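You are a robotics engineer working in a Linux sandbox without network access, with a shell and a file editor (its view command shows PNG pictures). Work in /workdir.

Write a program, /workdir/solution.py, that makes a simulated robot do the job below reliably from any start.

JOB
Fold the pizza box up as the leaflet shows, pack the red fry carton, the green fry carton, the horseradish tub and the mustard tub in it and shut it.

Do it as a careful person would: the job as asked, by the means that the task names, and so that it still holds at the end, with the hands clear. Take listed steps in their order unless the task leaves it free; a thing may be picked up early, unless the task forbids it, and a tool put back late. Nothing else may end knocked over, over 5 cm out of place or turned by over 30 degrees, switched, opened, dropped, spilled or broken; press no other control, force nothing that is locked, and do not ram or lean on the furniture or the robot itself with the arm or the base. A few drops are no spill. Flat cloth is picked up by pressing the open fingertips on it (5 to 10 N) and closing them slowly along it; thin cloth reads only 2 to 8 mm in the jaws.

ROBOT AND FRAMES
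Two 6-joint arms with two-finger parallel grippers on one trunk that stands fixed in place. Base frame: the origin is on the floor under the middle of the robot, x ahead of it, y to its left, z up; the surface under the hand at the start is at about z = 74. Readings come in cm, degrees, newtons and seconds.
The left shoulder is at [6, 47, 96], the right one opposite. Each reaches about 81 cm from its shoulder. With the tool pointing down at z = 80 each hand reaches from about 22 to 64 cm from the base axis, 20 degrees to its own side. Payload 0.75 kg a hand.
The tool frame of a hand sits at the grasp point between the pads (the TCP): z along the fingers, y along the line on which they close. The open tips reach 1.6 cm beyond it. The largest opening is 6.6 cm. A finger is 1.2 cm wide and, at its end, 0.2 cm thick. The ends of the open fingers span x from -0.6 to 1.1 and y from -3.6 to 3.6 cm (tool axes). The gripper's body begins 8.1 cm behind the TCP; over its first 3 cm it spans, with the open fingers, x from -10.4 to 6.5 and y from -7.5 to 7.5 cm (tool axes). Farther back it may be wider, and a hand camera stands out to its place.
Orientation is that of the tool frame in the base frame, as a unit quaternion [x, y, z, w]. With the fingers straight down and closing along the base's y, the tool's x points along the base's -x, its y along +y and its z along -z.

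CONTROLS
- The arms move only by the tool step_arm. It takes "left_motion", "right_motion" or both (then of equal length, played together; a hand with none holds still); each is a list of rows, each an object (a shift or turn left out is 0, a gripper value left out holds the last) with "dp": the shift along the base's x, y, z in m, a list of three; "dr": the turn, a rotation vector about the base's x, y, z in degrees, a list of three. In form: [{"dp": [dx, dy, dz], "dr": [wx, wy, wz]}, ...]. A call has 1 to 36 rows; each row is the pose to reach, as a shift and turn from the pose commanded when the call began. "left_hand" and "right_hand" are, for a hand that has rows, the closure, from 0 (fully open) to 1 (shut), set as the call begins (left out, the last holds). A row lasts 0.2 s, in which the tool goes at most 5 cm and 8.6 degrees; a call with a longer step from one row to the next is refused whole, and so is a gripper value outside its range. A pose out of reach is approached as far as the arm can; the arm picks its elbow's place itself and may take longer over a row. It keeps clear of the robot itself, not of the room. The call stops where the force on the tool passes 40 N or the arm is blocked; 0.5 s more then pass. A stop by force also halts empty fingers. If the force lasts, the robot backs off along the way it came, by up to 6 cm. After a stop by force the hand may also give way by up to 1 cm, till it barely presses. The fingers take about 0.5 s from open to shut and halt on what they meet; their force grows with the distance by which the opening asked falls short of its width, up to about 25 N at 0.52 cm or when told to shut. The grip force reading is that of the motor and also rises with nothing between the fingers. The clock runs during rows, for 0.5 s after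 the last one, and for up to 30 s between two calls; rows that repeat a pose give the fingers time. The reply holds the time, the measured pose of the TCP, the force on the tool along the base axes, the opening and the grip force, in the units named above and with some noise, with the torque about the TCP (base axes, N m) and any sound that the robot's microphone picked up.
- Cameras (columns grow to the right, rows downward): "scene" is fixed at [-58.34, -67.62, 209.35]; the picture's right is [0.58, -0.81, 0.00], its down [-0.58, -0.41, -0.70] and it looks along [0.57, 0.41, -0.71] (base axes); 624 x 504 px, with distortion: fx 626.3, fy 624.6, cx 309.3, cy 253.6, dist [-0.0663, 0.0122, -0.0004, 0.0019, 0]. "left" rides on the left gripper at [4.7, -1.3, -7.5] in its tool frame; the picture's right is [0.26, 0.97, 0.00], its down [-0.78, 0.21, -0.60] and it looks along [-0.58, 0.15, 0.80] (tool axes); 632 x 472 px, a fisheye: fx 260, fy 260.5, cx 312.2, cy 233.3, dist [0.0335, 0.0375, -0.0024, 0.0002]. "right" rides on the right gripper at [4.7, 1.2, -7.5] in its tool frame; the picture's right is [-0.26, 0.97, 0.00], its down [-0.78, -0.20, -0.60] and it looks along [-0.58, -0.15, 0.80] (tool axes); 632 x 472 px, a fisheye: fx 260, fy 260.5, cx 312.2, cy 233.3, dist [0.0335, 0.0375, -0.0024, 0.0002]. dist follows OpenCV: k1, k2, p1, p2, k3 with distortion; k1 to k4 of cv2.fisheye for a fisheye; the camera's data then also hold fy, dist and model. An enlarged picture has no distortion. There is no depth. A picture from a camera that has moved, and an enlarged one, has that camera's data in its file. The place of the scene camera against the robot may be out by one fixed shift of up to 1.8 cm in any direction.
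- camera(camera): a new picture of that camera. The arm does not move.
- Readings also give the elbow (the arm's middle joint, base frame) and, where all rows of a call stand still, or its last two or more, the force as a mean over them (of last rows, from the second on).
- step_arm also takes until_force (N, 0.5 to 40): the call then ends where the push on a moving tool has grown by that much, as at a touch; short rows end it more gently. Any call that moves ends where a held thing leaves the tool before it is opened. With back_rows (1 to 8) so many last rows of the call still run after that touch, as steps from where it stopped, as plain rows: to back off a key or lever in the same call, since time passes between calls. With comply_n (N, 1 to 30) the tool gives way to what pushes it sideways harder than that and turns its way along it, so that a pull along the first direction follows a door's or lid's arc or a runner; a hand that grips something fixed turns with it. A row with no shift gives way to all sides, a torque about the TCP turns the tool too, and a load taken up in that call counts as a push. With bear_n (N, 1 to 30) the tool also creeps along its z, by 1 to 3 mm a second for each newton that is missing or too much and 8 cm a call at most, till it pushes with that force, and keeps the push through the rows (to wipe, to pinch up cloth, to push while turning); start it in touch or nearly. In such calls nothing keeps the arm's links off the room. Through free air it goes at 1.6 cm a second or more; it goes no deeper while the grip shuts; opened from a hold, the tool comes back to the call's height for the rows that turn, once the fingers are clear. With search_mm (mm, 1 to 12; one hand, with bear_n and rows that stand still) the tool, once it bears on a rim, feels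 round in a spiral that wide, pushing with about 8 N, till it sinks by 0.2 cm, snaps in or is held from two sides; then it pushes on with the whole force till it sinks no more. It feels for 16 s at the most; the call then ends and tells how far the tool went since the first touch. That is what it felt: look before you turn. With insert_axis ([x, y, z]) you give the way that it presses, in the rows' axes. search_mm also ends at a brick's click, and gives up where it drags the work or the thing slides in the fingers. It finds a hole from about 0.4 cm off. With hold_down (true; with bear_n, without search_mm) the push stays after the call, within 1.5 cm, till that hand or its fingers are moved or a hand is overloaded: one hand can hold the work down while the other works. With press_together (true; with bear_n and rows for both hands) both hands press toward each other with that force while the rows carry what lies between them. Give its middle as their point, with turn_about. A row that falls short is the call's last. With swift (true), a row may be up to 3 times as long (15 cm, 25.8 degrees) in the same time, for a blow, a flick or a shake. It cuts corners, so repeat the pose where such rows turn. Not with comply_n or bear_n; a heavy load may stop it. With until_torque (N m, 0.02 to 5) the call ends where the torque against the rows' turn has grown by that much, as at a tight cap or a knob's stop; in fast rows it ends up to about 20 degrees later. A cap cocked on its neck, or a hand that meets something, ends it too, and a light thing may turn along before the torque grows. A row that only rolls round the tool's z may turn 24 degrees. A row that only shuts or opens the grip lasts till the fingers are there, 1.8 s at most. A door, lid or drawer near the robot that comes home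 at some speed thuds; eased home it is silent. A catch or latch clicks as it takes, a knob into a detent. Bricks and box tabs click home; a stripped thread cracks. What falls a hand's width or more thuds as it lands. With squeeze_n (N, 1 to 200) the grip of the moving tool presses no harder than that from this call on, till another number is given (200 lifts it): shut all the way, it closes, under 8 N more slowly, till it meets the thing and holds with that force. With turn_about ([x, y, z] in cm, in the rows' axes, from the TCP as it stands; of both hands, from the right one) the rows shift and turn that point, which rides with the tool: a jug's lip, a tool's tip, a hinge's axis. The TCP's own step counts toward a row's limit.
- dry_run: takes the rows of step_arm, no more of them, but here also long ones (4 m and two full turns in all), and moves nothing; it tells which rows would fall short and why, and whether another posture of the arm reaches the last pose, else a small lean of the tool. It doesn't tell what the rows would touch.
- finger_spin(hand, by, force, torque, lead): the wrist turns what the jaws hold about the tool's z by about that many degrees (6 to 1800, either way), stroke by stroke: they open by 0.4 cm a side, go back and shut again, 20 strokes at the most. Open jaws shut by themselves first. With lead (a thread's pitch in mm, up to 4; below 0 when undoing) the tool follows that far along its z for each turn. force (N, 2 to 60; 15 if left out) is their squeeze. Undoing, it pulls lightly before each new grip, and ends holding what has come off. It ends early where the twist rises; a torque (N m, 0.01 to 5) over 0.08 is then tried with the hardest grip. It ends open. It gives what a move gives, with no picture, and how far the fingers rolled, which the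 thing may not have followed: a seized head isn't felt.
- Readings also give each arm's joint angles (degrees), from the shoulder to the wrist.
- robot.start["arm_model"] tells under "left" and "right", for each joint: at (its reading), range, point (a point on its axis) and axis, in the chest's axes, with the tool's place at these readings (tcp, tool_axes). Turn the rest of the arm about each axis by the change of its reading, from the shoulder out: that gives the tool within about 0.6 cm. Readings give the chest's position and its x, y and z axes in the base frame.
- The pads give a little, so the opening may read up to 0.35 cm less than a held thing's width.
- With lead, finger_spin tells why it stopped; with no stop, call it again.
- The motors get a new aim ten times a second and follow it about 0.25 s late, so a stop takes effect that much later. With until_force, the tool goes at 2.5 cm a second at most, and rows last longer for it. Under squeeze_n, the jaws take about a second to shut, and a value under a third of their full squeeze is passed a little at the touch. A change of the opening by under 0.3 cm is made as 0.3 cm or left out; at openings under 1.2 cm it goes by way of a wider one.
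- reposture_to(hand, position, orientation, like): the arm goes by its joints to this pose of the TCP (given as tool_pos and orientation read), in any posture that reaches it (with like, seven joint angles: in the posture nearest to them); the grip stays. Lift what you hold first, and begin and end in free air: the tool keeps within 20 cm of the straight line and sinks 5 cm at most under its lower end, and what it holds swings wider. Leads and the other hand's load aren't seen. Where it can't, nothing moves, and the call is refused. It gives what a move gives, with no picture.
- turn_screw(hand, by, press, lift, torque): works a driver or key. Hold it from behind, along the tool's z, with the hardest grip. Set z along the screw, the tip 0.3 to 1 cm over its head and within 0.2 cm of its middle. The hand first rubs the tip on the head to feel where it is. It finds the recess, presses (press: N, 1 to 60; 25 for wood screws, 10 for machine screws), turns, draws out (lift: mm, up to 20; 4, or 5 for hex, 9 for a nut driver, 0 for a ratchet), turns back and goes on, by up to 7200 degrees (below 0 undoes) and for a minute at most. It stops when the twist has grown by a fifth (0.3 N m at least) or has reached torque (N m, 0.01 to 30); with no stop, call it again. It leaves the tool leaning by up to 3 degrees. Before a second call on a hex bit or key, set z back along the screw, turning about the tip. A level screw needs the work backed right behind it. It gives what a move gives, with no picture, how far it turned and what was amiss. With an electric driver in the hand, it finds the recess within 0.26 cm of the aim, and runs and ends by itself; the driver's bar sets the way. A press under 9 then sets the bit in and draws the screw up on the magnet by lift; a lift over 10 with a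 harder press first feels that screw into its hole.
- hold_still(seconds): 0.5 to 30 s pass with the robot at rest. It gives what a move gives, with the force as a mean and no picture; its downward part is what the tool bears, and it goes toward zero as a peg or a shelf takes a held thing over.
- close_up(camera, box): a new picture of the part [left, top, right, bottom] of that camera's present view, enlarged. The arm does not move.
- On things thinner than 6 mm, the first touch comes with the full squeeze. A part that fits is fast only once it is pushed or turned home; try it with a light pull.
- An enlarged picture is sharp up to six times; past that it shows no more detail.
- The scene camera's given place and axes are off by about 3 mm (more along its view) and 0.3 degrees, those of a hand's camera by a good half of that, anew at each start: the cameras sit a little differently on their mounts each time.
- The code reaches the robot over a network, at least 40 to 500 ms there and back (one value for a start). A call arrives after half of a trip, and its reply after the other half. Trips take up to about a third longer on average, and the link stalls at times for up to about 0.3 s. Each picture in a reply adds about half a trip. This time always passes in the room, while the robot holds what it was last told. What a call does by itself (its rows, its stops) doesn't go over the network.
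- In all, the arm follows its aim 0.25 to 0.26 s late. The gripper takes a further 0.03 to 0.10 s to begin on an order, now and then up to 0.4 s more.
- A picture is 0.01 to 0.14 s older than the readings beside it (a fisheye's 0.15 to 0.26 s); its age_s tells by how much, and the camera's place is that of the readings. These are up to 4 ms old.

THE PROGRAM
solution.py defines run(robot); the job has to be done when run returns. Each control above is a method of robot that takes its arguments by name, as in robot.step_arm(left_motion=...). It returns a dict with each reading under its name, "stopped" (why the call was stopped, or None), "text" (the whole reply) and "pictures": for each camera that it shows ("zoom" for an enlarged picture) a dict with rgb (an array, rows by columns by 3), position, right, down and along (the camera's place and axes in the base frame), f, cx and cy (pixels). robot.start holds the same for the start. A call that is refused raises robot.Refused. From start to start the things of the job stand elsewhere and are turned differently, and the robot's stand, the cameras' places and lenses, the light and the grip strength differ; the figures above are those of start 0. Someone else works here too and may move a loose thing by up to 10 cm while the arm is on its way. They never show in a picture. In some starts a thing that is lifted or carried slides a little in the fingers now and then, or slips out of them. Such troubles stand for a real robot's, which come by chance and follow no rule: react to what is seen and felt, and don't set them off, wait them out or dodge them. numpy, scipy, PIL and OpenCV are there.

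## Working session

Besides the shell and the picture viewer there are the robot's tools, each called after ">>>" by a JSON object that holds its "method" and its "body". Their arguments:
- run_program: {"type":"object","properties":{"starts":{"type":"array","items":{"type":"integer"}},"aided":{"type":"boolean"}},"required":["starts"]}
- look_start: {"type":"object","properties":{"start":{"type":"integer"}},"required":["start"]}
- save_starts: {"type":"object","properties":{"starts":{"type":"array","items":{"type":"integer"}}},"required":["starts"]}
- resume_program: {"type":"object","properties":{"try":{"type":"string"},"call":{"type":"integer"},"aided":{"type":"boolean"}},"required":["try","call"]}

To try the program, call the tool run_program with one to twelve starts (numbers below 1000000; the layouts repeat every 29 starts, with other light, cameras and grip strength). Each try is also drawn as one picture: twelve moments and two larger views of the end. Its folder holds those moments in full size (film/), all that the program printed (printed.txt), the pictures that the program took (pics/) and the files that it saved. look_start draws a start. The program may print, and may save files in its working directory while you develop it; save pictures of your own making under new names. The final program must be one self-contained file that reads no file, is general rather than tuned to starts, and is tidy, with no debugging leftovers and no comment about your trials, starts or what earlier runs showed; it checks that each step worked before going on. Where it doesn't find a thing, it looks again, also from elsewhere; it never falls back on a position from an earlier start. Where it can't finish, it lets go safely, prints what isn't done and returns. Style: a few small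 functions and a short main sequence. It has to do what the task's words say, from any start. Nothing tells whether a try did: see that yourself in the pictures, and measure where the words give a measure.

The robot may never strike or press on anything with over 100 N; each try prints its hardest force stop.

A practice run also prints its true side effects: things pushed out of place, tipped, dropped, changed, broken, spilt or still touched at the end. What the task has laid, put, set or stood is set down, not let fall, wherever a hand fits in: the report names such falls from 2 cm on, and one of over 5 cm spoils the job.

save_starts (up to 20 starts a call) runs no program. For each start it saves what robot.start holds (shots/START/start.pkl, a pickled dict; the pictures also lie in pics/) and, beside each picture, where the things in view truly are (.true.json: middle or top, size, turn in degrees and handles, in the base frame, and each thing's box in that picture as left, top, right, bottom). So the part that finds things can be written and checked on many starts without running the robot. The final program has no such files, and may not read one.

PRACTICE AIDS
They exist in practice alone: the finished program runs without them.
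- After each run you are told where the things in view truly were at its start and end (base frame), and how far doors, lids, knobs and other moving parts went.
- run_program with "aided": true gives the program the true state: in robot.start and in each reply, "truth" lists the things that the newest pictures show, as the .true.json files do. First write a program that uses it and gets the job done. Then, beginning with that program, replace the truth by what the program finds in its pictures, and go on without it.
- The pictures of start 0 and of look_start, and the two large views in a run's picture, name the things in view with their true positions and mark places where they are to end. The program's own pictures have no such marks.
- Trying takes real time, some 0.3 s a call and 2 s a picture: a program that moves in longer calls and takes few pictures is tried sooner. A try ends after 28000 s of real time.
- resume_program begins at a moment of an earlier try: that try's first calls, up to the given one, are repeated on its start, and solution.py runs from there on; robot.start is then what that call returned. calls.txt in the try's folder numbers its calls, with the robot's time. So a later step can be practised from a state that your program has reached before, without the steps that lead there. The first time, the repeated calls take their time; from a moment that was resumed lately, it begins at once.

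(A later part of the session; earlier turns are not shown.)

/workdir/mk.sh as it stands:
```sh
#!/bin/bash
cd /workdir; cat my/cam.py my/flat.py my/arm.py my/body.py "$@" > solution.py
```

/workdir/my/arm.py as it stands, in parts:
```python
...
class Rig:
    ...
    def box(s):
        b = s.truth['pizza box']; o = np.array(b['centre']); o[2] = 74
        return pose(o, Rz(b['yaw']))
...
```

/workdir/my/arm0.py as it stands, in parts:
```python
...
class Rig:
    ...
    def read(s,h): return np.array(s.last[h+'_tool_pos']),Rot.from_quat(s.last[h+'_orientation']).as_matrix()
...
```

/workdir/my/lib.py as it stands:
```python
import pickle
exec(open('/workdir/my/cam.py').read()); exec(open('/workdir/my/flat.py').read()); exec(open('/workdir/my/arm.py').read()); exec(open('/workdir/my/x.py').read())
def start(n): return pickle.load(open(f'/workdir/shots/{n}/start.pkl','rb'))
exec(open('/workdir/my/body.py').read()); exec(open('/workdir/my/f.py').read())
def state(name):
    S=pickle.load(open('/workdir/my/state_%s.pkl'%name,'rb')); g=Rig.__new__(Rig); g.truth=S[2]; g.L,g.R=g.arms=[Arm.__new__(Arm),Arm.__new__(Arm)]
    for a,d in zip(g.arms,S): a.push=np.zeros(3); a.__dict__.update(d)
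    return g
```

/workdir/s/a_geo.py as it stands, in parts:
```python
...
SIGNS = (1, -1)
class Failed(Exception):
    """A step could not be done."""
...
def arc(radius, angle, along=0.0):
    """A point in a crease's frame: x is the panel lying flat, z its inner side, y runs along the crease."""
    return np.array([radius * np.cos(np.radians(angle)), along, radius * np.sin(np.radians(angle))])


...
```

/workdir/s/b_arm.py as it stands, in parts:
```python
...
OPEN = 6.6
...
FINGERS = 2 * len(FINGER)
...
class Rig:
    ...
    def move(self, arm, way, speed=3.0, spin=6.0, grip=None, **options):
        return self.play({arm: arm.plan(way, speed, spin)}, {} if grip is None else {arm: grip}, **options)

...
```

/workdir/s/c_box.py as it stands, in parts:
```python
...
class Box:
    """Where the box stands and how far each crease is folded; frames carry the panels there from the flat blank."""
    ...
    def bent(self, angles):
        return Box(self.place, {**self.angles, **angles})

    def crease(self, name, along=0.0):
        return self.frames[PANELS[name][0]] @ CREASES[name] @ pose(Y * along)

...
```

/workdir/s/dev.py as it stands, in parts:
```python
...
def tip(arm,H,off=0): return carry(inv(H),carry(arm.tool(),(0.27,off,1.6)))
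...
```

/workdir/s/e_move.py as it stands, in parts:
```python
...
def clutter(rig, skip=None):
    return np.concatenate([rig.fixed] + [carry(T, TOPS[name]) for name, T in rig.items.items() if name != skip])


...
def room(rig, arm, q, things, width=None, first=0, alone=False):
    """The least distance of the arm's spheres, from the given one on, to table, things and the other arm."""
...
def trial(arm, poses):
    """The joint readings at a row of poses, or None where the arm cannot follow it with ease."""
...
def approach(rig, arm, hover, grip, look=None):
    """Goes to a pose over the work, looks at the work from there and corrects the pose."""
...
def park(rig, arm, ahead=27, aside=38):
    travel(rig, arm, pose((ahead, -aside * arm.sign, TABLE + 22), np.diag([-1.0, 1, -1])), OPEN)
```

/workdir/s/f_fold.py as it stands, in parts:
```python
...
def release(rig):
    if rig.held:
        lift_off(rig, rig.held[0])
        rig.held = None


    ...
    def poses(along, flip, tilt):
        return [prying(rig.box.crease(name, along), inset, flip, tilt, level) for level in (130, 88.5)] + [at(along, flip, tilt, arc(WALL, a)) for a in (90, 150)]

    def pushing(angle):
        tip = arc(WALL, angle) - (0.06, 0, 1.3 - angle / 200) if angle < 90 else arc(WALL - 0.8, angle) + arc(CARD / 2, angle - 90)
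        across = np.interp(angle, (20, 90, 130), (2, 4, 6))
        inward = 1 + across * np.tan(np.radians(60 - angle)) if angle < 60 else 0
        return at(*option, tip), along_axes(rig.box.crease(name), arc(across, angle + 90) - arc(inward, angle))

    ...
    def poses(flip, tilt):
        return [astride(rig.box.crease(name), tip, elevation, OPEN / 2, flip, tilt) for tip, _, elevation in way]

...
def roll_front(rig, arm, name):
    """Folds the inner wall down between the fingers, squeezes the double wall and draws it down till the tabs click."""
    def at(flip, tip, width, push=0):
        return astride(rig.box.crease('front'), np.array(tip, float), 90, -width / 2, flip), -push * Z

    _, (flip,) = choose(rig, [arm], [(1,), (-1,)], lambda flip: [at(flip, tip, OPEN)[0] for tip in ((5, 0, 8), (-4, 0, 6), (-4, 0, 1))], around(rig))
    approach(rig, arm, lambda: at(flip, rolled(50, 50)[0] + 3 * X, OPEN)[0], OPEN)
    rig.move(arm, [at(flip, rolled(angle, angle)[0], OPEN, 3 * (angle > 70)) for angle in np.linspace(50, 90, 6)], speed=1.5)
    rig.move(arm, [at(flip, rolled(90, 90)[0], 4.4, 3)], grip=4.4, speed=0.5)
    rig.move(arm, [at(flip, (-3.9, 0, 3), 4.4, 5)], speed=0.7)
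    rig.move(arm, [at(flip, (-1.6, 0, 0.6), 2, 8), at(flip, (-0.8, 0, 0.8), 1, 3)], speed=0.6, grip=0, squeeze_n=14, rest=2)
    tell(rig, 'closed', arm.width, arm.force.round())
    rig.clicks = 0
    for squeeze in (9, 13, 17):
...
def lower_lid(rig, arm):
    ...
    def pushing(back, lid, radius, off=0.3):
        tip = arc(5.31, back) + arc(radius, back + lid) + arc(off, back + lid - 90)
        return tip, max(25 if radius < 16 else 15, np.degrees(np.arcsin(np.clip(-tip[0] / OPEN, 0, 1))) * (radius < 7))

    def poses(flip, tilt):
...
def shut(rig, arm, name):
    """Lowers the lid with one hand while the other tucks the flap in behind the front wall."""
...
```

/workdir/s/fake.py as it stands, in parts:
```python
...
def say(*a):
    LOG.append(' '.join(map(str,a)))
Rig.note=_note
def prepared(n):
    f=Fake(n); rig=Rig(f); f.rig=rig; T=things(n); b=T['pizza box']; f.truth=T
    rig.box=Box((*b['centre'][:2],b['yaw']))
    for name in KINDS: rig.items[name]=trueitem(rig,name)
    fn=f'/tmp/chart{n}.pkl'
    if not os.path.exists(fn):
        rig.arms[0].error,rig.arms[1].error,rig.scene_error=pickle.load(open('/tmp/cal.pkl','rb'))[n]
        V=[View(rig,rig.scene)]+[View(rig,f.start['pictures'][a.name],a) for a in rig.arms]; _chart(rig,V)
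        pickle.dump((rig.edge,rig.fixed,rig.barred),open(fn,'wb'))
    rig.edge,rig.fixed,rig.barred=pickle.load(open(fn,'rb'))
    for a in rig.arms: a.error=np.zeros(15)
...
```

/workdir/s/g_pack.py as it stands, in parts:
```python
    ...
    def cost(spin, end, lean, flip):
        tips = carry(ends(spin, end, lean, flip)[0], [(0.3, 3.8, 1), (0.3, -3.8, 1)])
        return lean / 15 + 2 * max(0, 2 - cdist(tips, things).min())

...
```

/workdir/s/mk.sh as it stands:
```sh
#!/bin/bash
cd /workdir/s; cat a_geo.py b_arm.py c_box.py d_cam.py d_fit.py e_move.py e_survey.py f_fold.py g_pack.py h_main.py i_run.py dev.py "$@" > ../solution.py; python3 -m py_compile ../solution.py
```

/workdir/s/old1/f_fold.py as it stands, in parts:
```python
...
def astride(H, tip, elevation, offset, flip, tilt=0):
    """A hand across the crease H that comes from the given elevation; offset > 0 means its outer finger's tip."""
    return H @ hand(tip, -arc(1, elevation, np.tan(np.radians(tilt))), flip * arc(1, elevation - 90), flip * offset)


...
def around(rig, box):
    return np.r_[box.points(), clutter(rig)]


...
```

```bash
cd /workdir/s; python3 - <<'E'
s=open('f_fold.py').read()
s=s.replace("for tip in ((5, 0, 8), (-4, 0, 6), (-4, 0, 1))], around(rig))","for tip in ((5, 0, 8), (-4, 0, 6), (-4, 0, 1))], clutter(rig))")
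s=s.replace('''        tip = arc(5.31, back) + arc(radius, back + lid) + arc(off, back + lid - 90)
        return tip, max(25 if radius < 16 else 15, np.degrees(np.arcsin(np.clip(-tip[0] / OPEN, 0, 1))) * (radius < 7))
''','''        tip = arc(5.31, back) + arc(radius, back + lid) + arc(off, back + lid - 90)
        return tip, max(25, np.degrees(np.arcsin(np.clip(-tip[0] / OPEN, 0, 1))) * (radius < 7))
''')
open('f_fold.py','w').write(s)
s=open('fake.py').read()
s=s.replace("Rig.note=_note\n",'''Rig.note=_note
_choose=choose
def choose(rig,arms,options,poses,things,cost=lambda *o:0,alone=False):
    try: return _choose(rig,arms,options,poses,things,cost,alone)
    except Failed:
        R=[(a,trial(a,poses(*o))) for a,o in product(arms,options)]; R=[(a,r) for a,r in R if r is not None]
        if not R:
            k=max(next((k for k in range(1,len(P)+1) if trial(a,P[:k]) is None)) for a,P in ((a,poses(*o)) for a,o in product(arms,options)))
            raise Failed(f'no reach (pose {k-1})')
        raise Failed('no room: %d reach, things %.1f, with other arm %.1f'%(len(R),*[max(min(room(rig,a,q,things,OPEN,FINGERS,al) for q in r) for a,r in R) for al in (True,False)]))
''')
open('fake.py','w').write(s)
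E
grep -n "def lower_lid" -A 22 f_fold.py | tail -12; grep -n "def shut" -B2 -A32 old1/f_fold.py | head -60
```

```text
334-    way = [(pushing(*rest, 16.5, 2.5)[0] + 3 * X, 15), pushing(*rest, 16.5, 1.5)]
335-    way += [pushing(back, rest[1], 16.5, 0.6) for back in np.linspace(rest[0], 88, 6)] + [pushing(90, 5, 12), pushing(90, 12, 5.9)]
336-    way += [pushing(90, lid, 5.9) for lid in (25, 35, 45, 55, 72, 83, 89, 94)]
337-    _, option = choose(rig, [arm], list(product(SIGNS, range(-40, 41, 10))), poses, clutter(rig), lambda flip, tilt: abs(tilt) / 10)
338-    say('shut', option)
339-    approach(rig, arm, lambda: poses(*option)[0], OPEN)
340-    path = poses(*option)
341-    rig.move(arm, path[1:-3], speed=1.2, rest=1)
342-    return path[-3:]
343-
344-
345-def shut(rig, arm, name):
360-
361-
362:def shut(rig, arm):
363-    """One finger pushes the lid over, the other backs the box, while the other hand tucks the flap in."""
364-    box, helper = observe(rig), rig.other(arm)
365-    H, rest = box.crease('back'), (box.angles['back'], box.angles['lid'])
366-
367-    def pushing(back, lid, radius, off=0.3):
368-        tip = arc(5.31, back) + arc(radius, back + lid) + arc(off, back + lid - 90)
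369-        return tip, max(25 if radius < 16 else 15, np.degrees(np.arcsin(np.clip((0.0 - tip[0]) / OPEN, 0, 1))) * (radius < 7))
370-
371-    way = [(pushing(*rest, 16.5, 2.5)[0] + 3 * X, 15), pushing(*rest, 16.5, 1.5)]
372-    way += [pushing(back, rest[1], 16.5, 0.6) for back in np.linspace(rest[0], 88, 6)] + [pushing(90, 5, 12), pushing(90, 12, 5.9)]
373-    way += [pushing(90, lid, 5.9) for lid in (25, 35, 45, 55, 72, 83, 89, 94)]
374-
375-    def poses(flip, tilt):
376-        return [astride(H, tip, elevation, -OPEN / 2, flip, tilt) for tip, elevation in way]
377-
378-    _, option = choose(rig, [arm], list(product(FLIPS, range(-40, 41, 10))), poses, clutter(rig), lambda flip, tilt: abs(tilt) / 10)
379-    say('shut', option)
380-    first, *path = poses(*option)
381-    travel(rig, arm, first, around(rig, box), grip=OPEN)
382-    for part in (path[:9], path[9:-3]):
383-        rig.move(arm, part, speed=1.2, rest=1)
384-        observe(rig); tell(rig, 'shutting', arm.force.round())
385-    lift_off(rig, helper, 0.6)
386-    rig.move(helper, [shifted(helper.tool(helper.goal), box.frame()[:3, :3] @ (0, -6, 1.5))])
387-    box = observe(rig); tell(rig, 'let go')
388-    F, C = box.crease('front'), box.crease('flap')
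389-    touch = carry(inv(F) @ C, arc(3.7, box.angles['flap']))
390-    stops = [touch + (2, 0, 0.7), touch + (0.5, 0, 0.2)] + [np.array([-19.3, 0, 5.31]) + arc(radius, angle) for radius, angle in (
391-        (17.0, np.degrees(np.arctan2(touch[2] - 5.31, touch[0] + 19.3)) - 0.5), (17.0, 4), (17.1, 1.2), (17.9, 2.2), (20, 4), (25, 9))]
392-
393-    def tucking(flip, tilt):
394-        return [astride(F, tip, 25, 0, flip, tilt) for tip in stops]
```

```bash
cd /workdir/s; python3 - <<'E'
s=open('f_fold.py').read()
a=s.index("    def pushing(back, lid, radius"); b=s.index("def shut(")
s=s[:a]+'''    def pushing(back, lid, radius, off=0.3, width=OPEN):
        tip = arc(5.31, back) + arc(radius, back + lid) + arc(off, back + lid - 90)
        return tip, max(25, np.degrees(np.arcsin(np.clip(-tip[0] / OPEN, 0, 1)))), -width / 2

    def poses(flip, tilt):
        return [astride(rig.box.crease('back'), *stop, flip, tilt) for stop in way]

    way = [pushing(*rest, 20, 5, 0), pushing(*rest, 16.5, 2.5, 0)]
    way += [pushing(back, rest[1], 16.5, 0.8, 0) for back in np.linspace(rest[0], 84, 6)] + [pushing(90, 3, 12), pushing(90, 12, 5.9)]
    way += [pushing(90, lid, 5.9) for lid in (25, 35, 45, 55, 72, 83, 89, 94)]
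    _, option = choose(rig, [arm], list(product(SIGNS, range(-40, 41, 10))), poses, clutter(rig), lambda flip, tilt: abs(tilt) / 10)
    say('shut', option)
    approach(rig, arm, lambda: poses(*option)[0], 0)
    path = poses(*option)
    rig.move(arm, path[1:8], speed=1.2)
    rig.move(arm, path[8:-3], speed=1.2, grip=OPEN, rest=1)
    return path[-3:]


'''+s[b:]
open('f_fold.py','w').write(s)
E
cat > all.sh <<'E'
#!/bin/bash
cd /workdir/s; export OMP_NUM_THREADS=1 OPENBLAS_NUM_THREADS=1
L=${@:-$(seq 0 28)}; echo $L | tr ' ' '\n' | xargs -P2 -n4 python3 fake.py | sort -n | cut -c1-230
E
chmod +x all.sh; time ./all.sh
```

```text
0 edge 22.5 ok 679s 218 calls cpu 22
1 edge 27.5 ok 651s 210 calls cpu 19
2 edge 18.5 ok 668s 211 calls cpu 18
3 edge 23.5 ok 651s 207 calls cpu 18
4 edge 22.5 ok 637s 203 calls cpu 16
5 edge 27.5 ok 658s 210 calls cpu 19
6 edge 22.5 FAILED no reach (pose 2) [('prepare', 25), ('make_room', 91), ('slide', 40), ('choose', 36)] [] cpu 1
7 edge 27.5 FAILED no reach (pose 2) [('prepare', 25), ('make_room', 91), ('slide', 40), ('choose', 36)] [] cpu 1
8 edge 27.5 FAILED no reach (pose 1) [('fold_base', 30), ('drag', 58), ('slide', 40), ('choose', 36)] [] cpu 4
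9 edge 27.5 ok 647s 208 calls cpu 18
10 edge 27.5 ok 661s 215 calls cpu 19
11 edge 22.5 ok 641s 204 calls cpu 16
12 edge 18.5 ok 663s 212 calls cpu 18
13 edge 32.5 FAILED no reach (pose 8) [('fold_lid', 47), ('raise_lid', 257), ('choose', 36)] ['-- 92 raise_lid back'] cpu 8
14 edge 22.5 FAILED no reach (pose 2) [('fill', 58), ('pack', 134), ('transfer', 37), ('choose', 36)] ['-- 159 pack red fry carton'] cpu 14
15 edge 27.5 FAILED no reach (pose 0) [('fill', 58), ('pack', 134), ('transfer', 37), ('choose', 36)] ['-- 165 pack green fry carton'] cpu 15
16 edge 27.5 FAILED no room: 15 reach, things -0.4, with other arm -0.4 [('fill', 58), ('pack', 134), ('transfer', 37), ('choose', 37)] ['-- 151 pack red fry carton'] cpu 14
17 edge 27.5 FAILED the left arm cannot reach [62. 38. 78.] [('prepare', 25), ('make_room', 91), ('slide', 46), ('move', 162), ('plan', 90)] [] cpu 1
18 edge 27.5 ok 640s 205 calls cpu 19
19 edge 32.5 FAILED no reach (pose 8) [('fold_lid', 47), ('raise_lid', 257), ('choose', 36)] ['-- 104 raise_lid back'] cpu 8
20 edge 28.5 FAILED no reach (pose 0) [('fill', 58), ('pack', 134), ('transfer', 37), ('choose', 36)] ['-- 165 pack green fry carton'] cpu 13
21 edge 27.5 FAILED no reach (pose 2) [('prepare', 25), ('make_room', 91), ('slide', 40), ('choose', 36)] [] cpu 1
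22 edge 22.5 FAILED no reach (pose 2) [('fold_base', 30), ('drag', 58), ('slide', 40), ('choose', 36)] [] cpu 5
23 edge 22.5 ok 665s 211 calls cpu 20
24 edge 22.5 ok 652s 212 calls cpu 19
25 edge 22.5 ok 649s 205 calls cpu 19
26 edge 27.5 FAILED no room: 15 reach, things -1.4, with other arm -1.4 [('fill', 58), ('pack', 134), ('transfer', 37), ('choose', 37)] ['-- 147 pack red fry carton'] cpu 12
27 edge 27.5 FAILED no reach (pose 2) [('fill', 58), ('pack', 134), ('transfer', 37), ('choose', 36)] ['-- 165 pack green fry carton'] cpu 13
28 edge 27.5 ok 678s 214 calls cpu 21
real	3m19.869s
user	6m32.651s
sys	0m1.295s
```

```bash
cd /workdir/s; cat > feas.py <<'E'
__name__='x'; exec(open('/workdir/s/fake.py').read())
PRICE=[]
_c2=choose
def choose(rig,arms,options,poses,things,cost=lambda *o:0,alone=False):
    a,o=_c2(rig,arms,options,poses,things,cost,alone); r=trial(a,poses(*o))
    PRICE.append((cost(*o),r[:,2].min(),np.abs(r[:,4]).min(),min(room(rig,a,q,things,OPEN,FINGERS,alone) for q in r))); return a,o
END={'raise_side':lambda n:{n:86},'fold_ear':lambda n:{n:88},'raise_front':lambda n:{n:50,'top':45},'roll_front':lambda n:{'front':89.5,'top':81.5,'inner':98},'push_ear':lambda n:{n:94},
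 'raise_lid':lambda n:{n:34},'fold_wing':lambda n:{n:98},'fold_flap':lambda n:{n:63},'shut':lambda n:{}}
OUT=[]
def ensure(rig,step,arm,name):
    PRICE.clear()
    try: step(rig,arm,name); P=np.array([p for p in PRICE]); OUT.append('%d/%.0f'%(P[:,1].min(),P[:,3].min()))
    except Failed as e: OUT.append('X'+step.__name__[-5:]+':'+str(e)[:9]); rig.box=rig.box.bent(END[step.__name__](name))
def drag(rig,arm,place): release(rig); [park(rig,a) for a in rig.arms]; rig.box=Box(place,rig.box.angles)
for x in map(float,sys.argv[1:]):
  for y in (4,7,10,13,16):
    for yaw in (168,180,192):
        rig=prepared(10); rig.items={}; rig.fixed=np.zeros((0,3)); L,R=rig.arms; OUT.clear(); p=(x,y,yaw)
        for f,a in ((fold_base,L),(fold_lid,R),(lambda rig,a,p:(drag(rig,a,p),ensure(rig,shut,a,'lid')),R)):
            try: f(rig,a,p)
            except Failed as e: OUT.append('XX'+str(e)[:20])
            OUT.append('|')
        print(p,*OUT,flush=True)
E
export OMP_NUM_THREADS=1 OPENBLAS_NUM_THREADS=1; (nohup python3 feas.py 38 41.5 > /tmp/feas1.txt 2>&1 &); ./mk.sh
```

```text
(no output)
```

>>> {"method": "run_program", "body": {"starts": [0,1,2,4,9,10], "aided": true}}

```text
start 0: the program ran to its end; ended at 243 s after 128 calls; force stops 0; side effects: red boat is still touched; picture: runs/074_start0/film.png
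truly, at the start (base frame, cm): pizza box middle [44.7, 14.6, 74.1], turned 149.0 degrees; red fry carton middle [31.7, -28.6, 75.2], turned -10.0 degrees; pizza box inside top [44.6, 14.5, 74.3], turned 149.0 degrees; green fry carton middle [43.9, -28.6, 75.2], turned -162.0 degrees; horseradish tub middle [46.6, 41.4, 75.3], turned -18.0 degrees; mustard tub middle [33.9, 41.5, 75.3], turned -146.0 degrees; pizza box right front ear middle [40.8, 31.2, 74.1], turned to -0.0 degrees (shut 90.0, open 0.0); pizza box right side middle [34.5, 20.6, 74.1], turned to 0.0 degrees (shut 90.0, open 0.0); pizza box lid middle [32.5, -6.2, 74.1], turned to 0.0 degrees (shut 90.0, open 0.0); pizza box front wall middle [51.0, 25.2, 74.1], turned to -0.0 degrees (shut 90.0, open 0.0); pizza box wall top middle [52.5, 27.8, 74.1], turned to -0.0 degrees (shut 90.0, open 0.0); pizza box left lid wing middle [41.6, -12.0, 74.1], turned to 0.0 degrees (shut 90.0, open 0.0); pizza box lid flap middle [26.7, -16.0, 74.1], turned to 0.0 degrees (shut 90.0, open 0.0); pizza box inner wall middle [54.0, 30.3, 74.1], turned to -0.0 degrees (shut 90.0, open 0.0); pizza box back wall middle [38.5, 4.0, 74.1], turned to -0.0 degrees (shut 90.0, open 0.0); pizza box right lid wing middle [23.0, -1.0, 74.1], turned to 0.0 degrees (shut 90.0, open 0.0)
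truly, at the end (base frame, cm): pizza box middle [39.2, 13.2, 74.1], turned 153.0 degrees; red fry carton middle [5.8, -18.6, 84.5], turned 170.0 degrees; pizza box inside top [39.1, 13.1, 74.3], turned 153.0 degrees; green fry carton middle [55.8, -28.4, 75.2], turned -176.0 degrees; horseradish tub middle [46.3, 45.4, 75.3], turned -78.0 degrees; mustard tub middle [33.8, 45.6, 75.3], turned -146.0 degrees; pizza box back wall middle [33.5, 2.2, 74.1], turned to 0.0 degrees (shut 90.0, open 0.0); pizza box left side middle [49.7, 7.8, 74.2], turned to 0.1 degrees (shut 90.0, open 0.0); pizza box left back ear middle [44.1, -3.1, 74.2], turned to 0.1 degrees (shut 90.0, open 0.0); pizza box right side middle [28.7, 18.6, 74.2], turned to 0.1 degrees (shut 90.0, open 0.0); pizza box right back ear middle [23.1, 7.7, 74.2], turned to 0.1 degrees (shut 90.0, open 0.0); pizza box front wall middle [44.8, 24.2, 74.2], turned to 0.0 degrees (shut 90.0, open 0.0); pizza box lid middle [28.2, -8.3, 74.1], turned to -0.0 degrees (shut 90.0, open 0.0); pizza box wall top middle [46.2, 26.8, 74.2], turned to 0.0 degrees (shut 90.0, open 0.0); pizza box left lid wing middle [37.6, -13.5, 74.2], turned to 0.0 degrees (shut 90.0, open 0.0); pizza box left front ear middle [55.3, 18.7, 74.2], turned to 0.0 degrees (shut 90.0, open 0.0)
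truly, parts that move: pizza box right front ear turns from 90 (shut) to 0 (open) degrees: -0 at the start, -0 to -0 on the way, 0 at the end; pizza box right side turns from 90 (shut) to 0 (open) degrees: 0 at the start, 0 to 0.1 on the way, 0.1 at the end; pizza box lid turns from 90 (shut) to 0 (open) degrees: 0 at the start, 0 to 0 on the way, -0 at the end; pizza box front wall turns from 90 (shut) to 0 (open) degrees: -0 at the start, -0 to 0.1 on the way, 0 at the end; pizza box wall top turns from 90 (shut) to 0 (open) degrees: -0 at the start, -0 to -0 on the way, 0 at the end; pizza box left lid wing turns from 90 (shut) to 0 (open) degrees: 0 at the start, 0 to 0 on the way, 0 at the end; pizza box lid flap turns from 90 (shut) to 0 (open) degrees: 0 at the start, 0 to 0 on the way, 0 at the end; pizza box inner wall turns from 90 (shut) to 0 (open) degrees: -0 at the start, -0 to -0 on the way, -0 at the end

start 1: the program ran to its end; ended at 510 s after 271 calls; force stops 0; side effects: none; picture: runs/074_start1/film.png
truly, at the start (base frame, cm): pizza box middle [48.9, 13.9, 74.1], turned 177.0 degrees; red fry carton middle [39.0, -29.2, 75.2], turned 73.0 degrees; pizza box inside top [48.9, 13.7, 74.3], turned 177.0 degrees; green fry carton middle [58.0, -34.5, 75.2], turned -54.0 degrees; horseradish tub middle [42.1, 42.7, 75.3], turned 2.0 degrees; mustard tub middle [65.9, 35.0, 75.3], turned 125.0 degrees; pizza box right lid wing middle [36.8, -10.0, 74.1], turned to 0.0 degrees (shut 90.0, open 0.0); pizza box right back ear middle [36.5, 2.2, 74.1], turned to 0.0 degrees (shut 90.0, open 0.0); pizza box lid middle [47.6, -10.2, 74.1], turned to 0.0 degrees (shut 90.0, open 0.0); pizza box right front ear middle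 [37.7, 26.7, 74.1], turned to -0.0 degrees (shut 90.0, open 0.0); pizza box right side middle [37.1, 14.5, 74.1], turned to 0.0 degrees (shut 90.0, open 0.0); pizza box back wall middle [48.2, 1.5, 74.1], turned to -0.0 degrees (shut 90.0, open 0.0); pizza box lid flap middle [47.0, -21.6, 74.1], turned to 0.0 degrees (shut 90.0, open 0.0); pizza box front wall middle [49.5, 26.2, 74.1], turned to -0.0 degrees (shut 90.0, open 0.0); pizza box wall top middle [49.7, 29.1, 74.1], turned to -0.0 degrees (shut 90.0, open 0.0); pizza box inner wall middle [49.8, 32.1, 74.1], turned to -0.0 degrees (shut 90.0, open 0.0)
truly, at the end (base frame, cm): pizza box middle [37.7, 13.0, 74.2], turned -175.0 degrees; red fry carton middle [39.0, -37.1, 75.2], turned 88.0 degrees; pizza box inside top [37.7, 12.8, 74.3], turned -175.0 degrees; green fry carton middle [58.0, -34.5, 75.2], turned -54.0 degrees; horseradish tub middle [42.4, 44.7, 75.3], turned -28.0 degrees; mustard tub middle [62.0, 39.1, 75.3], turned 125.0 degrees; pizza box back wall middle [38.7, 0.7, 74.2], turned to -0.0 degrees (shut 90.0, open 0.0); pizza box left side middle [46.8, 13.8, 76.8], turned to 89.5 degrees (shut 90.0, open 0.0); pizza box right side middle [28.6, 12.3, 76.8], turned to 90.2 degrees (shut 90.0, open 0.0); pizza box left back ear middle [48.6, 1.7, 76.8], turned to -15.2 degrees (shut 90.0, open 0.0); pizza box inner wall middle [37.0, 22.0, 77.0], turned to 98.9 degrees (shut 90.0, open 0.0); pizza box wall top middle [36.9, 22.3, 79.5], turned to 80.2 degrees (shut 90.0, open 0.0); pizza box right back ear middle [28.2, 0.3, 76.8], turned to -27.6 degrees (shut 90.0, open 0.0); pizza box front wall middle [36.9, 22.7, 76.8], turned to 89.6 degrees (shut 90.0, open 0.0); pizza box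 right front ear middle [30.7, 21.8, 76.8], turned to 89.6 degrees (shut 90.0, open 0.0); pizza box lid middle [39.6, -11.0, 74.1], turned to 0.0 degrees (shut 90.0, open 0.0)
truly, parts that move: pizza box right lid wing turns from 90 (shut) to 0 (open) degrees: 0 at the start, 0 to 0 on the way, 0 at the end; pizza box right back ear turns from 90 (shut) to 0 (open) degrees: 0 at the start, -52.1 to 0.2 on the way, -27.6 at the end; pizza box lid turns from 90 (shut) to 0 (open) degrees: 0 at the start, -0.3 to 0 on the way, 0 at the end; pizza box right front ear turns from 90 (shut) to 0 (open) degrees: -0 at the start, -52.2 to 152 on the way, 89.6 at the end; pizza box right side turns from 90 (shut) to 0 (open) degrees: 0 at the start, 0 to 152.8 on the way, 90.2 at the end; pizza box back wall turns from 90 (shut) to 0 (open) degrees: -0 at the start, -0 to 0.3 on the way, -0 at the end; pizza box lid flap turns from 90 (shut) to 0 (open) degrees: 0 at the start, 0 to 0 on the way, 0 at the end; pizza box front wall turns from 90 (shut) to 0 (open) degrees: -0 at the start, -0.2 to 90.5 on the way, 89.6 at the end

start 2: the program ran to its end; ended at 734 s after 416 calls; force stops 1, the hardest at 40 N; side effects: fry box is still touched; red boat is still touched; picture: runs/074_start2/film.png
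truly, at the start (base frame, cm): pizza box middle [43.4, 19.7, 74.1], turned 178.0 degrees; red fry carton middle [29.6, -24.0, 75.2], turned 162.0 degrees; pizza box inside top [43.4, 19.5, 74.3], turned 178.0 degrees; green fry carton middle [55.1, -21.2, 75.2], turned 137.0 degrees; horseradish tub middle [57.0, 51.5, 75.3], turned -121.0 degrees; mustard tub middle [25.1, 50.8, 75.3], turned 114.0 degrees; pizza box front wall middle [43.9, 32.0, 74.1], turned to -0.0 degrees (shut 90.0, open 0.0); pizza box wall top middle [44.0, 35.0, 74.1], turned to -0.0 degrees (shut 90.0, open 0.0); pizza box inner wall middle [44.1, 37.9, 74.1], turned to -0.0 degrees (shut 90.0, open 0.0); pizza box right front ear middle [32.1, 32.4, 74.1], turned to -0.0 degrees (shut 90.0, open 0.0); pizza box right lid wing middle [31.6, -4.4, 74.1], turned to 0.0 degrees (shut 90.0, open 0.0); pizza box right back ear middle [31.1, 7.9, 74.1], turned to 0.0 degrees (shut 90.0, open 0.0); pizza box right side middle [31.6, 20.1, 74.1], turned to 0.0 degrees (shut 90.0, open 0.0); pizza box left front ear middle [55.7, 31.4, 74.1], turned to -0.0 degrees (shut 90.0, open 0.0); pizza box lid middle [42.4, -4.5, 74.1], turned to 0.0 degrees (shut 90.0, open 0.0); pizza box back wall middle [42.9, 7.3, 74.1], turned to -0.0 degrees (shut 90.0, open 0.0)
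truly, at the end (base frame, cm): pizza box middle [38.4, 13.1, 74.1], turned -176.0 degrees; red fry carton middle [5.6, -19.8, 84.5], turned 176.0 degrees; pizza box inside top [38.4, 13.0, 74.3], turned -176.0 degrees; green fry carton middle [57.2, -21.2, 75.2], turned 167.0 degrees; horseradish tub middle [57.0, 51.5, 75.3], turned -121.0 degrees; mustard tub middle [32.8, 50.9, 75.3], turned 114.0 degrees; pizza box back wall middle [39.2, 1.3, 75.7], turned to 35.8 degrees (shut 90.0, open 0.0); pizza box left back ear middle [45.3, 4.3, 76.8], turned to 89.6 degrees (shut 90.0, open 0.0); pizza box right back ear middle [32.7, 3.9, 76.8], turned to 100.2 degrees (shut 90.0, open 0.0); pizza box left side middle [47.6, 13.8, 76.8], turned to 88.9 degrees (shut 90.0, open 0.0); pizza box lid flap middle [40.6, -17.5, 89.1], turned to 2.3 degrees (shut 90.0, open 0.0); pizza box right side middle [29.2, 12.5, 76.8], turned to 89.6 degrees (shut 90.0, open 0.0); pizza box left lid wing middle [49.2, -6.8, 84.3], turned to 70.3 degrees (shut 90.0, open 0.0); pizza box inner wall middle [37.7, 22.1, 77.0], turned to 99.1 degrees (shut 90.0, open 0.0); pizza box front wall middle [37.7, 22.8, 76.8], turned to 89.6 degrees (shut 90.0, open 0.0); pizza box wall top middle [37.7, 22.4, 79.5], turned to 80.0 degrees (shut 90.0, open 0.0)
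truly, parts that move: pizza box front wall turns from 90 (shut) to 0 (open) degrees: -0 at the start, -0.3 to 90.5 on the way, 89.6 at the end; pizza box wall top turns from 90 (shut) to 0 (open) degrees: -0 at the start, -0.3 to 96.8 on the way, 80 at the end; pizza box inner wall turns from 90 (shut) to 0 (open) degrees: -0 at the start, -0.2 to 110.6 on the way, 99.1 at the end; pizza box right front ear turns from 90 (shut) to 0 (open) degrees: -0 at the start, -54.3 to 150.7 on the way, 89.6 at the end; pizza box right lid wing turns from 90 (shut) to 0 (open) degrees: 0 at the start, 0 to 172 on the way, 98.9 at the end; pizza box right back ear turns from 90 (shut) to 0 (open) degrees: 0 at the start, -54.2 to 172 on the way, 100.2 at the end; pizza box right side turns from 90 (shut) to 0 (open) degrees: 0 at the start, 0 to 153.4 on the way, 89.6 at the end; pizza box left front ear turns from 90 (shut) to 0 (open) degrees: -0 at the start, -27.9 to 151.2 on the way, 89.6 at the end

start 4: the program ran to its end; ended at 175 s after 94 calls; force stops 0; side effects: none; picture: runs/074_start4/film.png
truly, at the start (base frame, cm): pizza box middle [44.5, 11.0, 74.1], turned -175.0 degrees; red fry carton middle [38.6, -38.6, 75.2], turned -13.0 degrees; pizza box inside top [44.6, 10.8, 74.3], turned -175.0 degrees; green fry carton middle [68.2, -24.2, 75.2], turned 16.0 degrees; horseradish tub middle [58.0, 36.6, 75.3], turned 12.0 degrees; mustard tub middle [39.2, 39.4, 75.3], turned -138.0 degrees; pizza box right lid wing middle [36.1, -14.4, 74.1], turned to 0.0 degrees (shut 90.0, open 0.0); pizza box right back ear middle [33.9, -2.3, 74.1], turned to 0.0 degrees (shut 90.0, open 0.0); pizza box right front ear middle [31.6,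 22.1, 74.1], turned to -0.0 degrees (shut 90.0, open 0.0); pizza box front wall middle [43.4, 23.3, 74.1], turned to -0.0 degrees (shut 90.0, open 0.0); pizza box lid middle [46.8, -13.0, 74.1], turned to 0.0 degrees (shut 90.0, open 0.0); pizza box wall top middle [43.1, 26.3, 74.1], turned to -0.0 degrees (shut 90.0, open 0.0); pizza box right side middle [32.8, 9.9, 74.1], turned to 0.0 degrees (shut 90.0, open 0.0); pizza box inner wall middle [42.8, 29.2, 74.1], turned to -0.0 degrees (shut 90.0, open 0.0); pizza box back wall middle [45.7, -1.3, 74.1], turned to -0.0 degrees (shut 90.0, open 0.0); pizza box lid flap middle [47.9, -24.3, 74.1], turned to 0.0 degrees (shut 90.0, open 0.0)
truly, at the end (base frame, cm): pizza box middle [37.8, 13.0, 74.1], turned -177.0 degrees; red fry carton middle [38.6, -38.6, 75.2], turned -13.0 degrees; pizza box inside top [37.8, 12.9, 74.3], turned -177.0 degrees; green fry carton middle [60.5, -34.2, 75.2], turned 16.0 degrees; horseradish tub middle [58.0, 36.6, 75.3], turned 12.0 degrees; mustard tub middle [43.2, 43.5, 75.3], turned -169.0 degrees; pizza box back wall middle [38.6, 0.7, 74.1], turned to 0.0 degrees (shut 90.0, open 0.0); pizza box left side middle [49.6, 13.7, 74.2], turned to 0.2 degrees (shut 90.0, open 0.0); pizza box right side middle [26.0, 12.3, 74.2], turned to 0.2 degrees (shut 90.0, open 0.0); pizza box left back ear middle [50.3, 1.5, 74.2], turned to 0.3 degrees (shut 90.0, open 0.0); pizza box right back ear middle [26.8, 0.1, 74.2], turned to 0.2 degrees (shut 90.0, open 0.0); pizza box front wall middle [37.1, 25.4, 74.2], turned to 0.1 degrees (shut 90.0, open 0.0); pizza box wall top middle [36.9, 28.3, 74.2], turned to 0.0 degrees (shut 90.0, open 0.0); pizza box left front ear middle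 [48.9, 26.0, 74.2], turned to -0.0 degrees (shut 90.0, open 0.0); pizza box right front ear middle [25.3, 24.6, 74.2], turned to -0.0 degrees (shut 90.0, open 0.0); pizza box lid middle [39.3, -11.0, 74.1], turned to -0.0 degrees (shut 90.0, open 0.0)
truly, parts that move: pizza box right lid wing turns from 90 (shut) to 0 (open) degrees: 0 at the start, 0 to 0 on the way, 0 at the end; pizza box right back ear turns from 90 (shut) to 0 (open) degrees: 0 at the start, 0 to 0.2 on the way, 0.2 at the end; pizza box right front ear turns from 90 (shut) to 0 (open) degrees: -0 at the start, -0 to -0 on the way, -0 at the end; pizza box front wall turns from 90 (shut) to 0 (open) degrees: -0 at the start, -0 to 0.1 on the way, 0.1 at the end; pizza box lid turns from 90 (shut) to 0 (open) degrees: 0 at the start, 0 to 0 on the way, -0 at the end; pizza box wall top turns from 90 (shut) to 0 (open) degrees: -0 at the start, -0 to -0 on the way, 0 at the end; pizza box right side turns from 90 (shut) to 0 (open) degrees: 0 at the start, 0 to 0.2 on the way, 0.2 at the end; pizza box inner wall turns from 90 (shut) to 0 (open) degrees: -0 at the start, -0 to -0 on the way, -0 at the end

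start 9: the program ran to its end; ended at 199 s after 110 calls; force stops 0; side effects: none; picture: runs/074_start9/film.png
truly, at the start (base frame, cm): pizza box middle [42.6, 8.4, 74.1], turned -165.0 degrees; red fry carton middle [46.0, -33.6, 75.2], turned 81.0 degrees; pizza box inside top [42.6, 8.2, 74.3], turned -165.0 degrees; green fry carton middle [66.2, -31.8, 75.2], turned -130.0 degrees; horseradish tub middle [34.1, 37.7, 75.3], turned -53.0 degrees; mustard tub middle [56.4, 41.0, 75.3], turned -22.0 degrees; pizza box right back ear middle [34.3, -6.5, 74.1], turned to 0.0 degrees (shut 90.0, open 0.0); pizza box wall top middle [38.6, 23.2, 74.1], turned to -0.0 degrees (shut 90.0, open 0.0); pizza box front wall middle [39.4, 20.3, 74.1], turned to -0.0 degrees (shut 90.0, open 0.0); pizza box inner wall middle [37.9, 26.0, 74.1], turned to -0.0 degrees (shut 90.0, open 0.0); pizza box right front ear middle [28.0, 17.2, 74.1], turned to -0.0 degrees (shut 90.0, open 0.0); pizza box right side middle [31.2, 5.4, 74.1], turned to 0.0 degrees (shut 90.0, open 0.0); pizza box right lid wing middle [38.4, -18.0, 74.1], turned to 0.0 degrees (shut 90.0, open 0.0); pizza box back wall middle [45.7, -3.5, 74.1], turned to -0.0 degrees (shut 90.0, open 0.0); pizza box left front ear middle [50.8, 23.3, 74.1], turned to -0.0 degrees (shut 90.0, open 0.0); pizza box lid middle [48.8, -14.9, 74.1], turned to 0.0 degrees (shut 90.0, open 0.0)
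truly, at the end (base frame, cm): pizza box middle [37.1, 13.7, 74.1], turned -166.0 degrees; red fry carton middle [45.9, -37.5, 75.2], turned 80.0 degrees; pizza box inside top [37.1, 13.5, 74.3], turned -166.0 degrees; green fry carton middle [62.3, -36.1, 75.2], turned -130.0 degrees; horseradish tub middle [35.7, 43.7, 75.3], turned -82.0 degrees; mustard tub middle [56.4, 41.0, 75.3], turned -22.0 degrees; pizza box back wall middle [40.0, 1.7, 74.1], turned to 0.0 degrees (shut 90.0, open 0.0); pizza box left side middle [48.5, 16.5, 74.2], turned to 0.2 degrees (shut 90.0, open 0.0); pizza box right side middle [25.6, 10.9, 74.2], turned to 0.3 degrees (shut 90.0, open 0.0); pizza box left back ear middle [51.4, 4.6, 74.2], turned to 0.2 degrees (shut 90.0, open 0.0); pizza box right back ear middle [28.5, -1.0, 74.2], turned to 0.2 degrees (shut 90.0, open 0.0); pizza box front wall middle [34.1, 25.7, 74.2], turned to 0.0 degrees (shut 90.0, open 0.0); pizza box lid middle [42.8, -9.8, 74.1], turned to -0.0 degrees (shut 90.0, open 0.0); pizza box wall top middle [33.4, 28.6, 74.2], turned to -0.0 degrees (shut 90.0, open 0.0); pizza box left front ear middle [45.6, 28.4, 74.2], turned to -0.0 degrees (shut 90.0, open 0.0); pizza box right front ear middle [22.7, 22.8, 74.2], turned to -0.0 degrees (shut 90.0, open 0.0)
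truly, parts that move: pizza box right back ear turns from 90 (shut) to 0 (open) degrees: 0 at the start, 0 to 0.2 on the way, 0.2 at the end; pizza box wall top turns from 90 (shut) to 0 (open) degrees: -0 at the start, -0 to -0 on the way, -0 at the end; pizza box front wall turns from 90 (shut) to 0 (open) degrees: -0 at the start, -0 to -0 on the way, 0 at the end; pizza box inner wall turns from 90 (shut) to 0 (open) degrees: -0 at the start, -0 to -0 on the way, 0 at the end; pizza box right front ear turns from 90 (shut) to 0 (open) degrees: -0 at the start, -0 to -0 on the way, -0 at the end; pizza box right side turns from 90 (shut) to 0 (open) degrees: 0 at the start, 0 to 0.3 on the way, 0.3 at the end; pizza box right lid wing turns from 90 (shut) to 0 (open) degrees: 0 at the start, 0 to 0 on the way, 0 at the end; pizza box back wall turns from 90 (shut) to 0 (open) degrees: -0 at the start, -0 to -0 on the way, 0 at the end

start 10: the program ran to its end; ended at 192 s after 123 calls; force stops 0; side effects: none; picture: runs/074_start10/film.png
truly, at the start (base frame, cm): pizza box middle [39.8, 7.1, 74.1], turned 174.0 degrees; red fry carton middle [46.9, -33.6, 75.2], turned -67.0 degrees; pizza box inside top [39.8, 7.0, 74.3], turned 174.0 degrees; green fry carton middle [64.3, -25.5, 75.2], turned -145.0 degrees; horseradish tub middle [37.9, 39.4, 75.3], turned 161.0 degrees; mustard tub middle [61.9, 28.0, 75.3], turned 138.0 degrees; pizza box lid middle [37.2, -16.9, 74.1], turned to 0.0 degrees (shut 90.0, open 0.0); pizza box right lid wing middle [26.4, -16.0, 74.1], turned to 0.0 degrees (shut 90.0, open 0.0); pizza box back wall middle [38.4, -5.1, 74.1], turned to -0.0 degrees (shut 90.0, open 0.0); pizza box right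 back ear middle [26.7, -3.8, 74.1], turned to 0.0 degrees (shut 90.0, open 0.0); pizza box right front ear middle [29.4, 20.6, 74.1], turned to -0.0 degrees (shut 90.0, open 0.0); pizza box lid flap middle [35.9, -28.1, 74.1], turned to 0.0 degrees (shut 90.0, open 0.0); pizza box right side middle [28.0, 8.4, 74.1], turned to -0.0 degrees (shut 90.0, open 0.0); pizza box left lid wing middle [47.8, -18.4, 74.1], turned to 0.0 degrees (shut 90.0, open 0.0); pizza box front wall middle [41.1, 19.4, 74.1], turned to -0.0 degrees (shut 90.0, open 0.0); pizza box wall top middle [41.5, 22.3, 74.1], turned to -0.0 degrees (shut 90.0, open 0.0)
truly, at the end (base frame, cm): pizza box middle [38.3, 13.0, 74.1], turned 176.0 degrees; red fry carton middle [47.4, -37.7, 75.2], turned -82.0 degrees; pizza box inside top [38.3, 12.8, 74.3], turned 176.0 degrees; green fry carton middle [58.6, -25.5, 75.2], turned -145.0 degrees; mustard tub middle [60.1, 27.8, 75.3], turned 138.0 degrees; pizza box back wall middle [37.4, 0.7, 74.2], turned to 0.0 degrees (shut 90.0, open 0.0); pizza box left side middle [50.1, 12.2, 74.2], turned to 0.2 degrees (shut 90.0, open 0.0); pizza box right side middle [26.5, 13.8, 74.2], turned to 0.3 degrees (shut 90.0, open 0.0); pizza box left back ear middle [49.2, 0.0, 74.2], turned to 0.2 degrees (shut 90.0, open 0.0); pizza box right back ear middle [25.7, 1.5, 74.2], turned to 0.2 degrees (shut 90.0, open 0.0); pizza box front wall middle [39.1, 25.3, 74.2], turned to 0.0 degrees (shut 90.0, open 0.0); pizza box wall top middle [39.3, 28.3, 74.2], turned to -0.0 degrees (shut 90.0, open 0.0); pizza box lid middle [36.7, -11.1, 74.2], turned to -0.0 degrees (shut 90.0, open 0.0); pizza box left front ear middle [50.9, 24.4, 74.2], turned to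 0.1 degrees (shut 90.0, open 0.0); pizza box right front ear middle [27.3, 26.0, 74.2], turned to -0.0 degrees (shut 90.0, open 0.0); pizza box inner wall middle [39.5, 31.2, 74.2], turned to 0.0 degrees (shut 90.0, open 0.0)
truly, parts that move: pizza box lid turns from 90 (shut) to 0 (open) degrees: 0 at the start, -0.1 to 0 on the way, -0 at the end; pizza box right lid wing turns from 90 (shut) to 0 (open) degrees: 0 at the start, 0 to 0 on the way, 0 at the end; pizza box back wall turns from 90 (shut) to 0 (open) degrees: -0 at the start, -0 to 0.1 on the way, 0 at the end; pizza box right back ear turns from 90 (shut) to 0 (open) degrees: 0 at the start, 0 to 0.2 on the way, 0.2 at the end; pizza box right front ear turns from 90 (shut) to 0 (open) degrees: -0 at the start, -0 to -0 on the way, -0 at the end; pizza box lid flap turns from 90 (shut) to 0 (open) degrees: 0 at the start, 0 to 0 on the way, 0 at the end; pizza box right side turns from 90 (shut) to 0 (open) degrees: -0 at the start, -0 to 0.3 on the way, 0.3 at the end; pizza box left lid wing turns from 90 (shut) to 0 (open) degrees: 0 at the start, 0 to 0 on the way, 0 at the end
```

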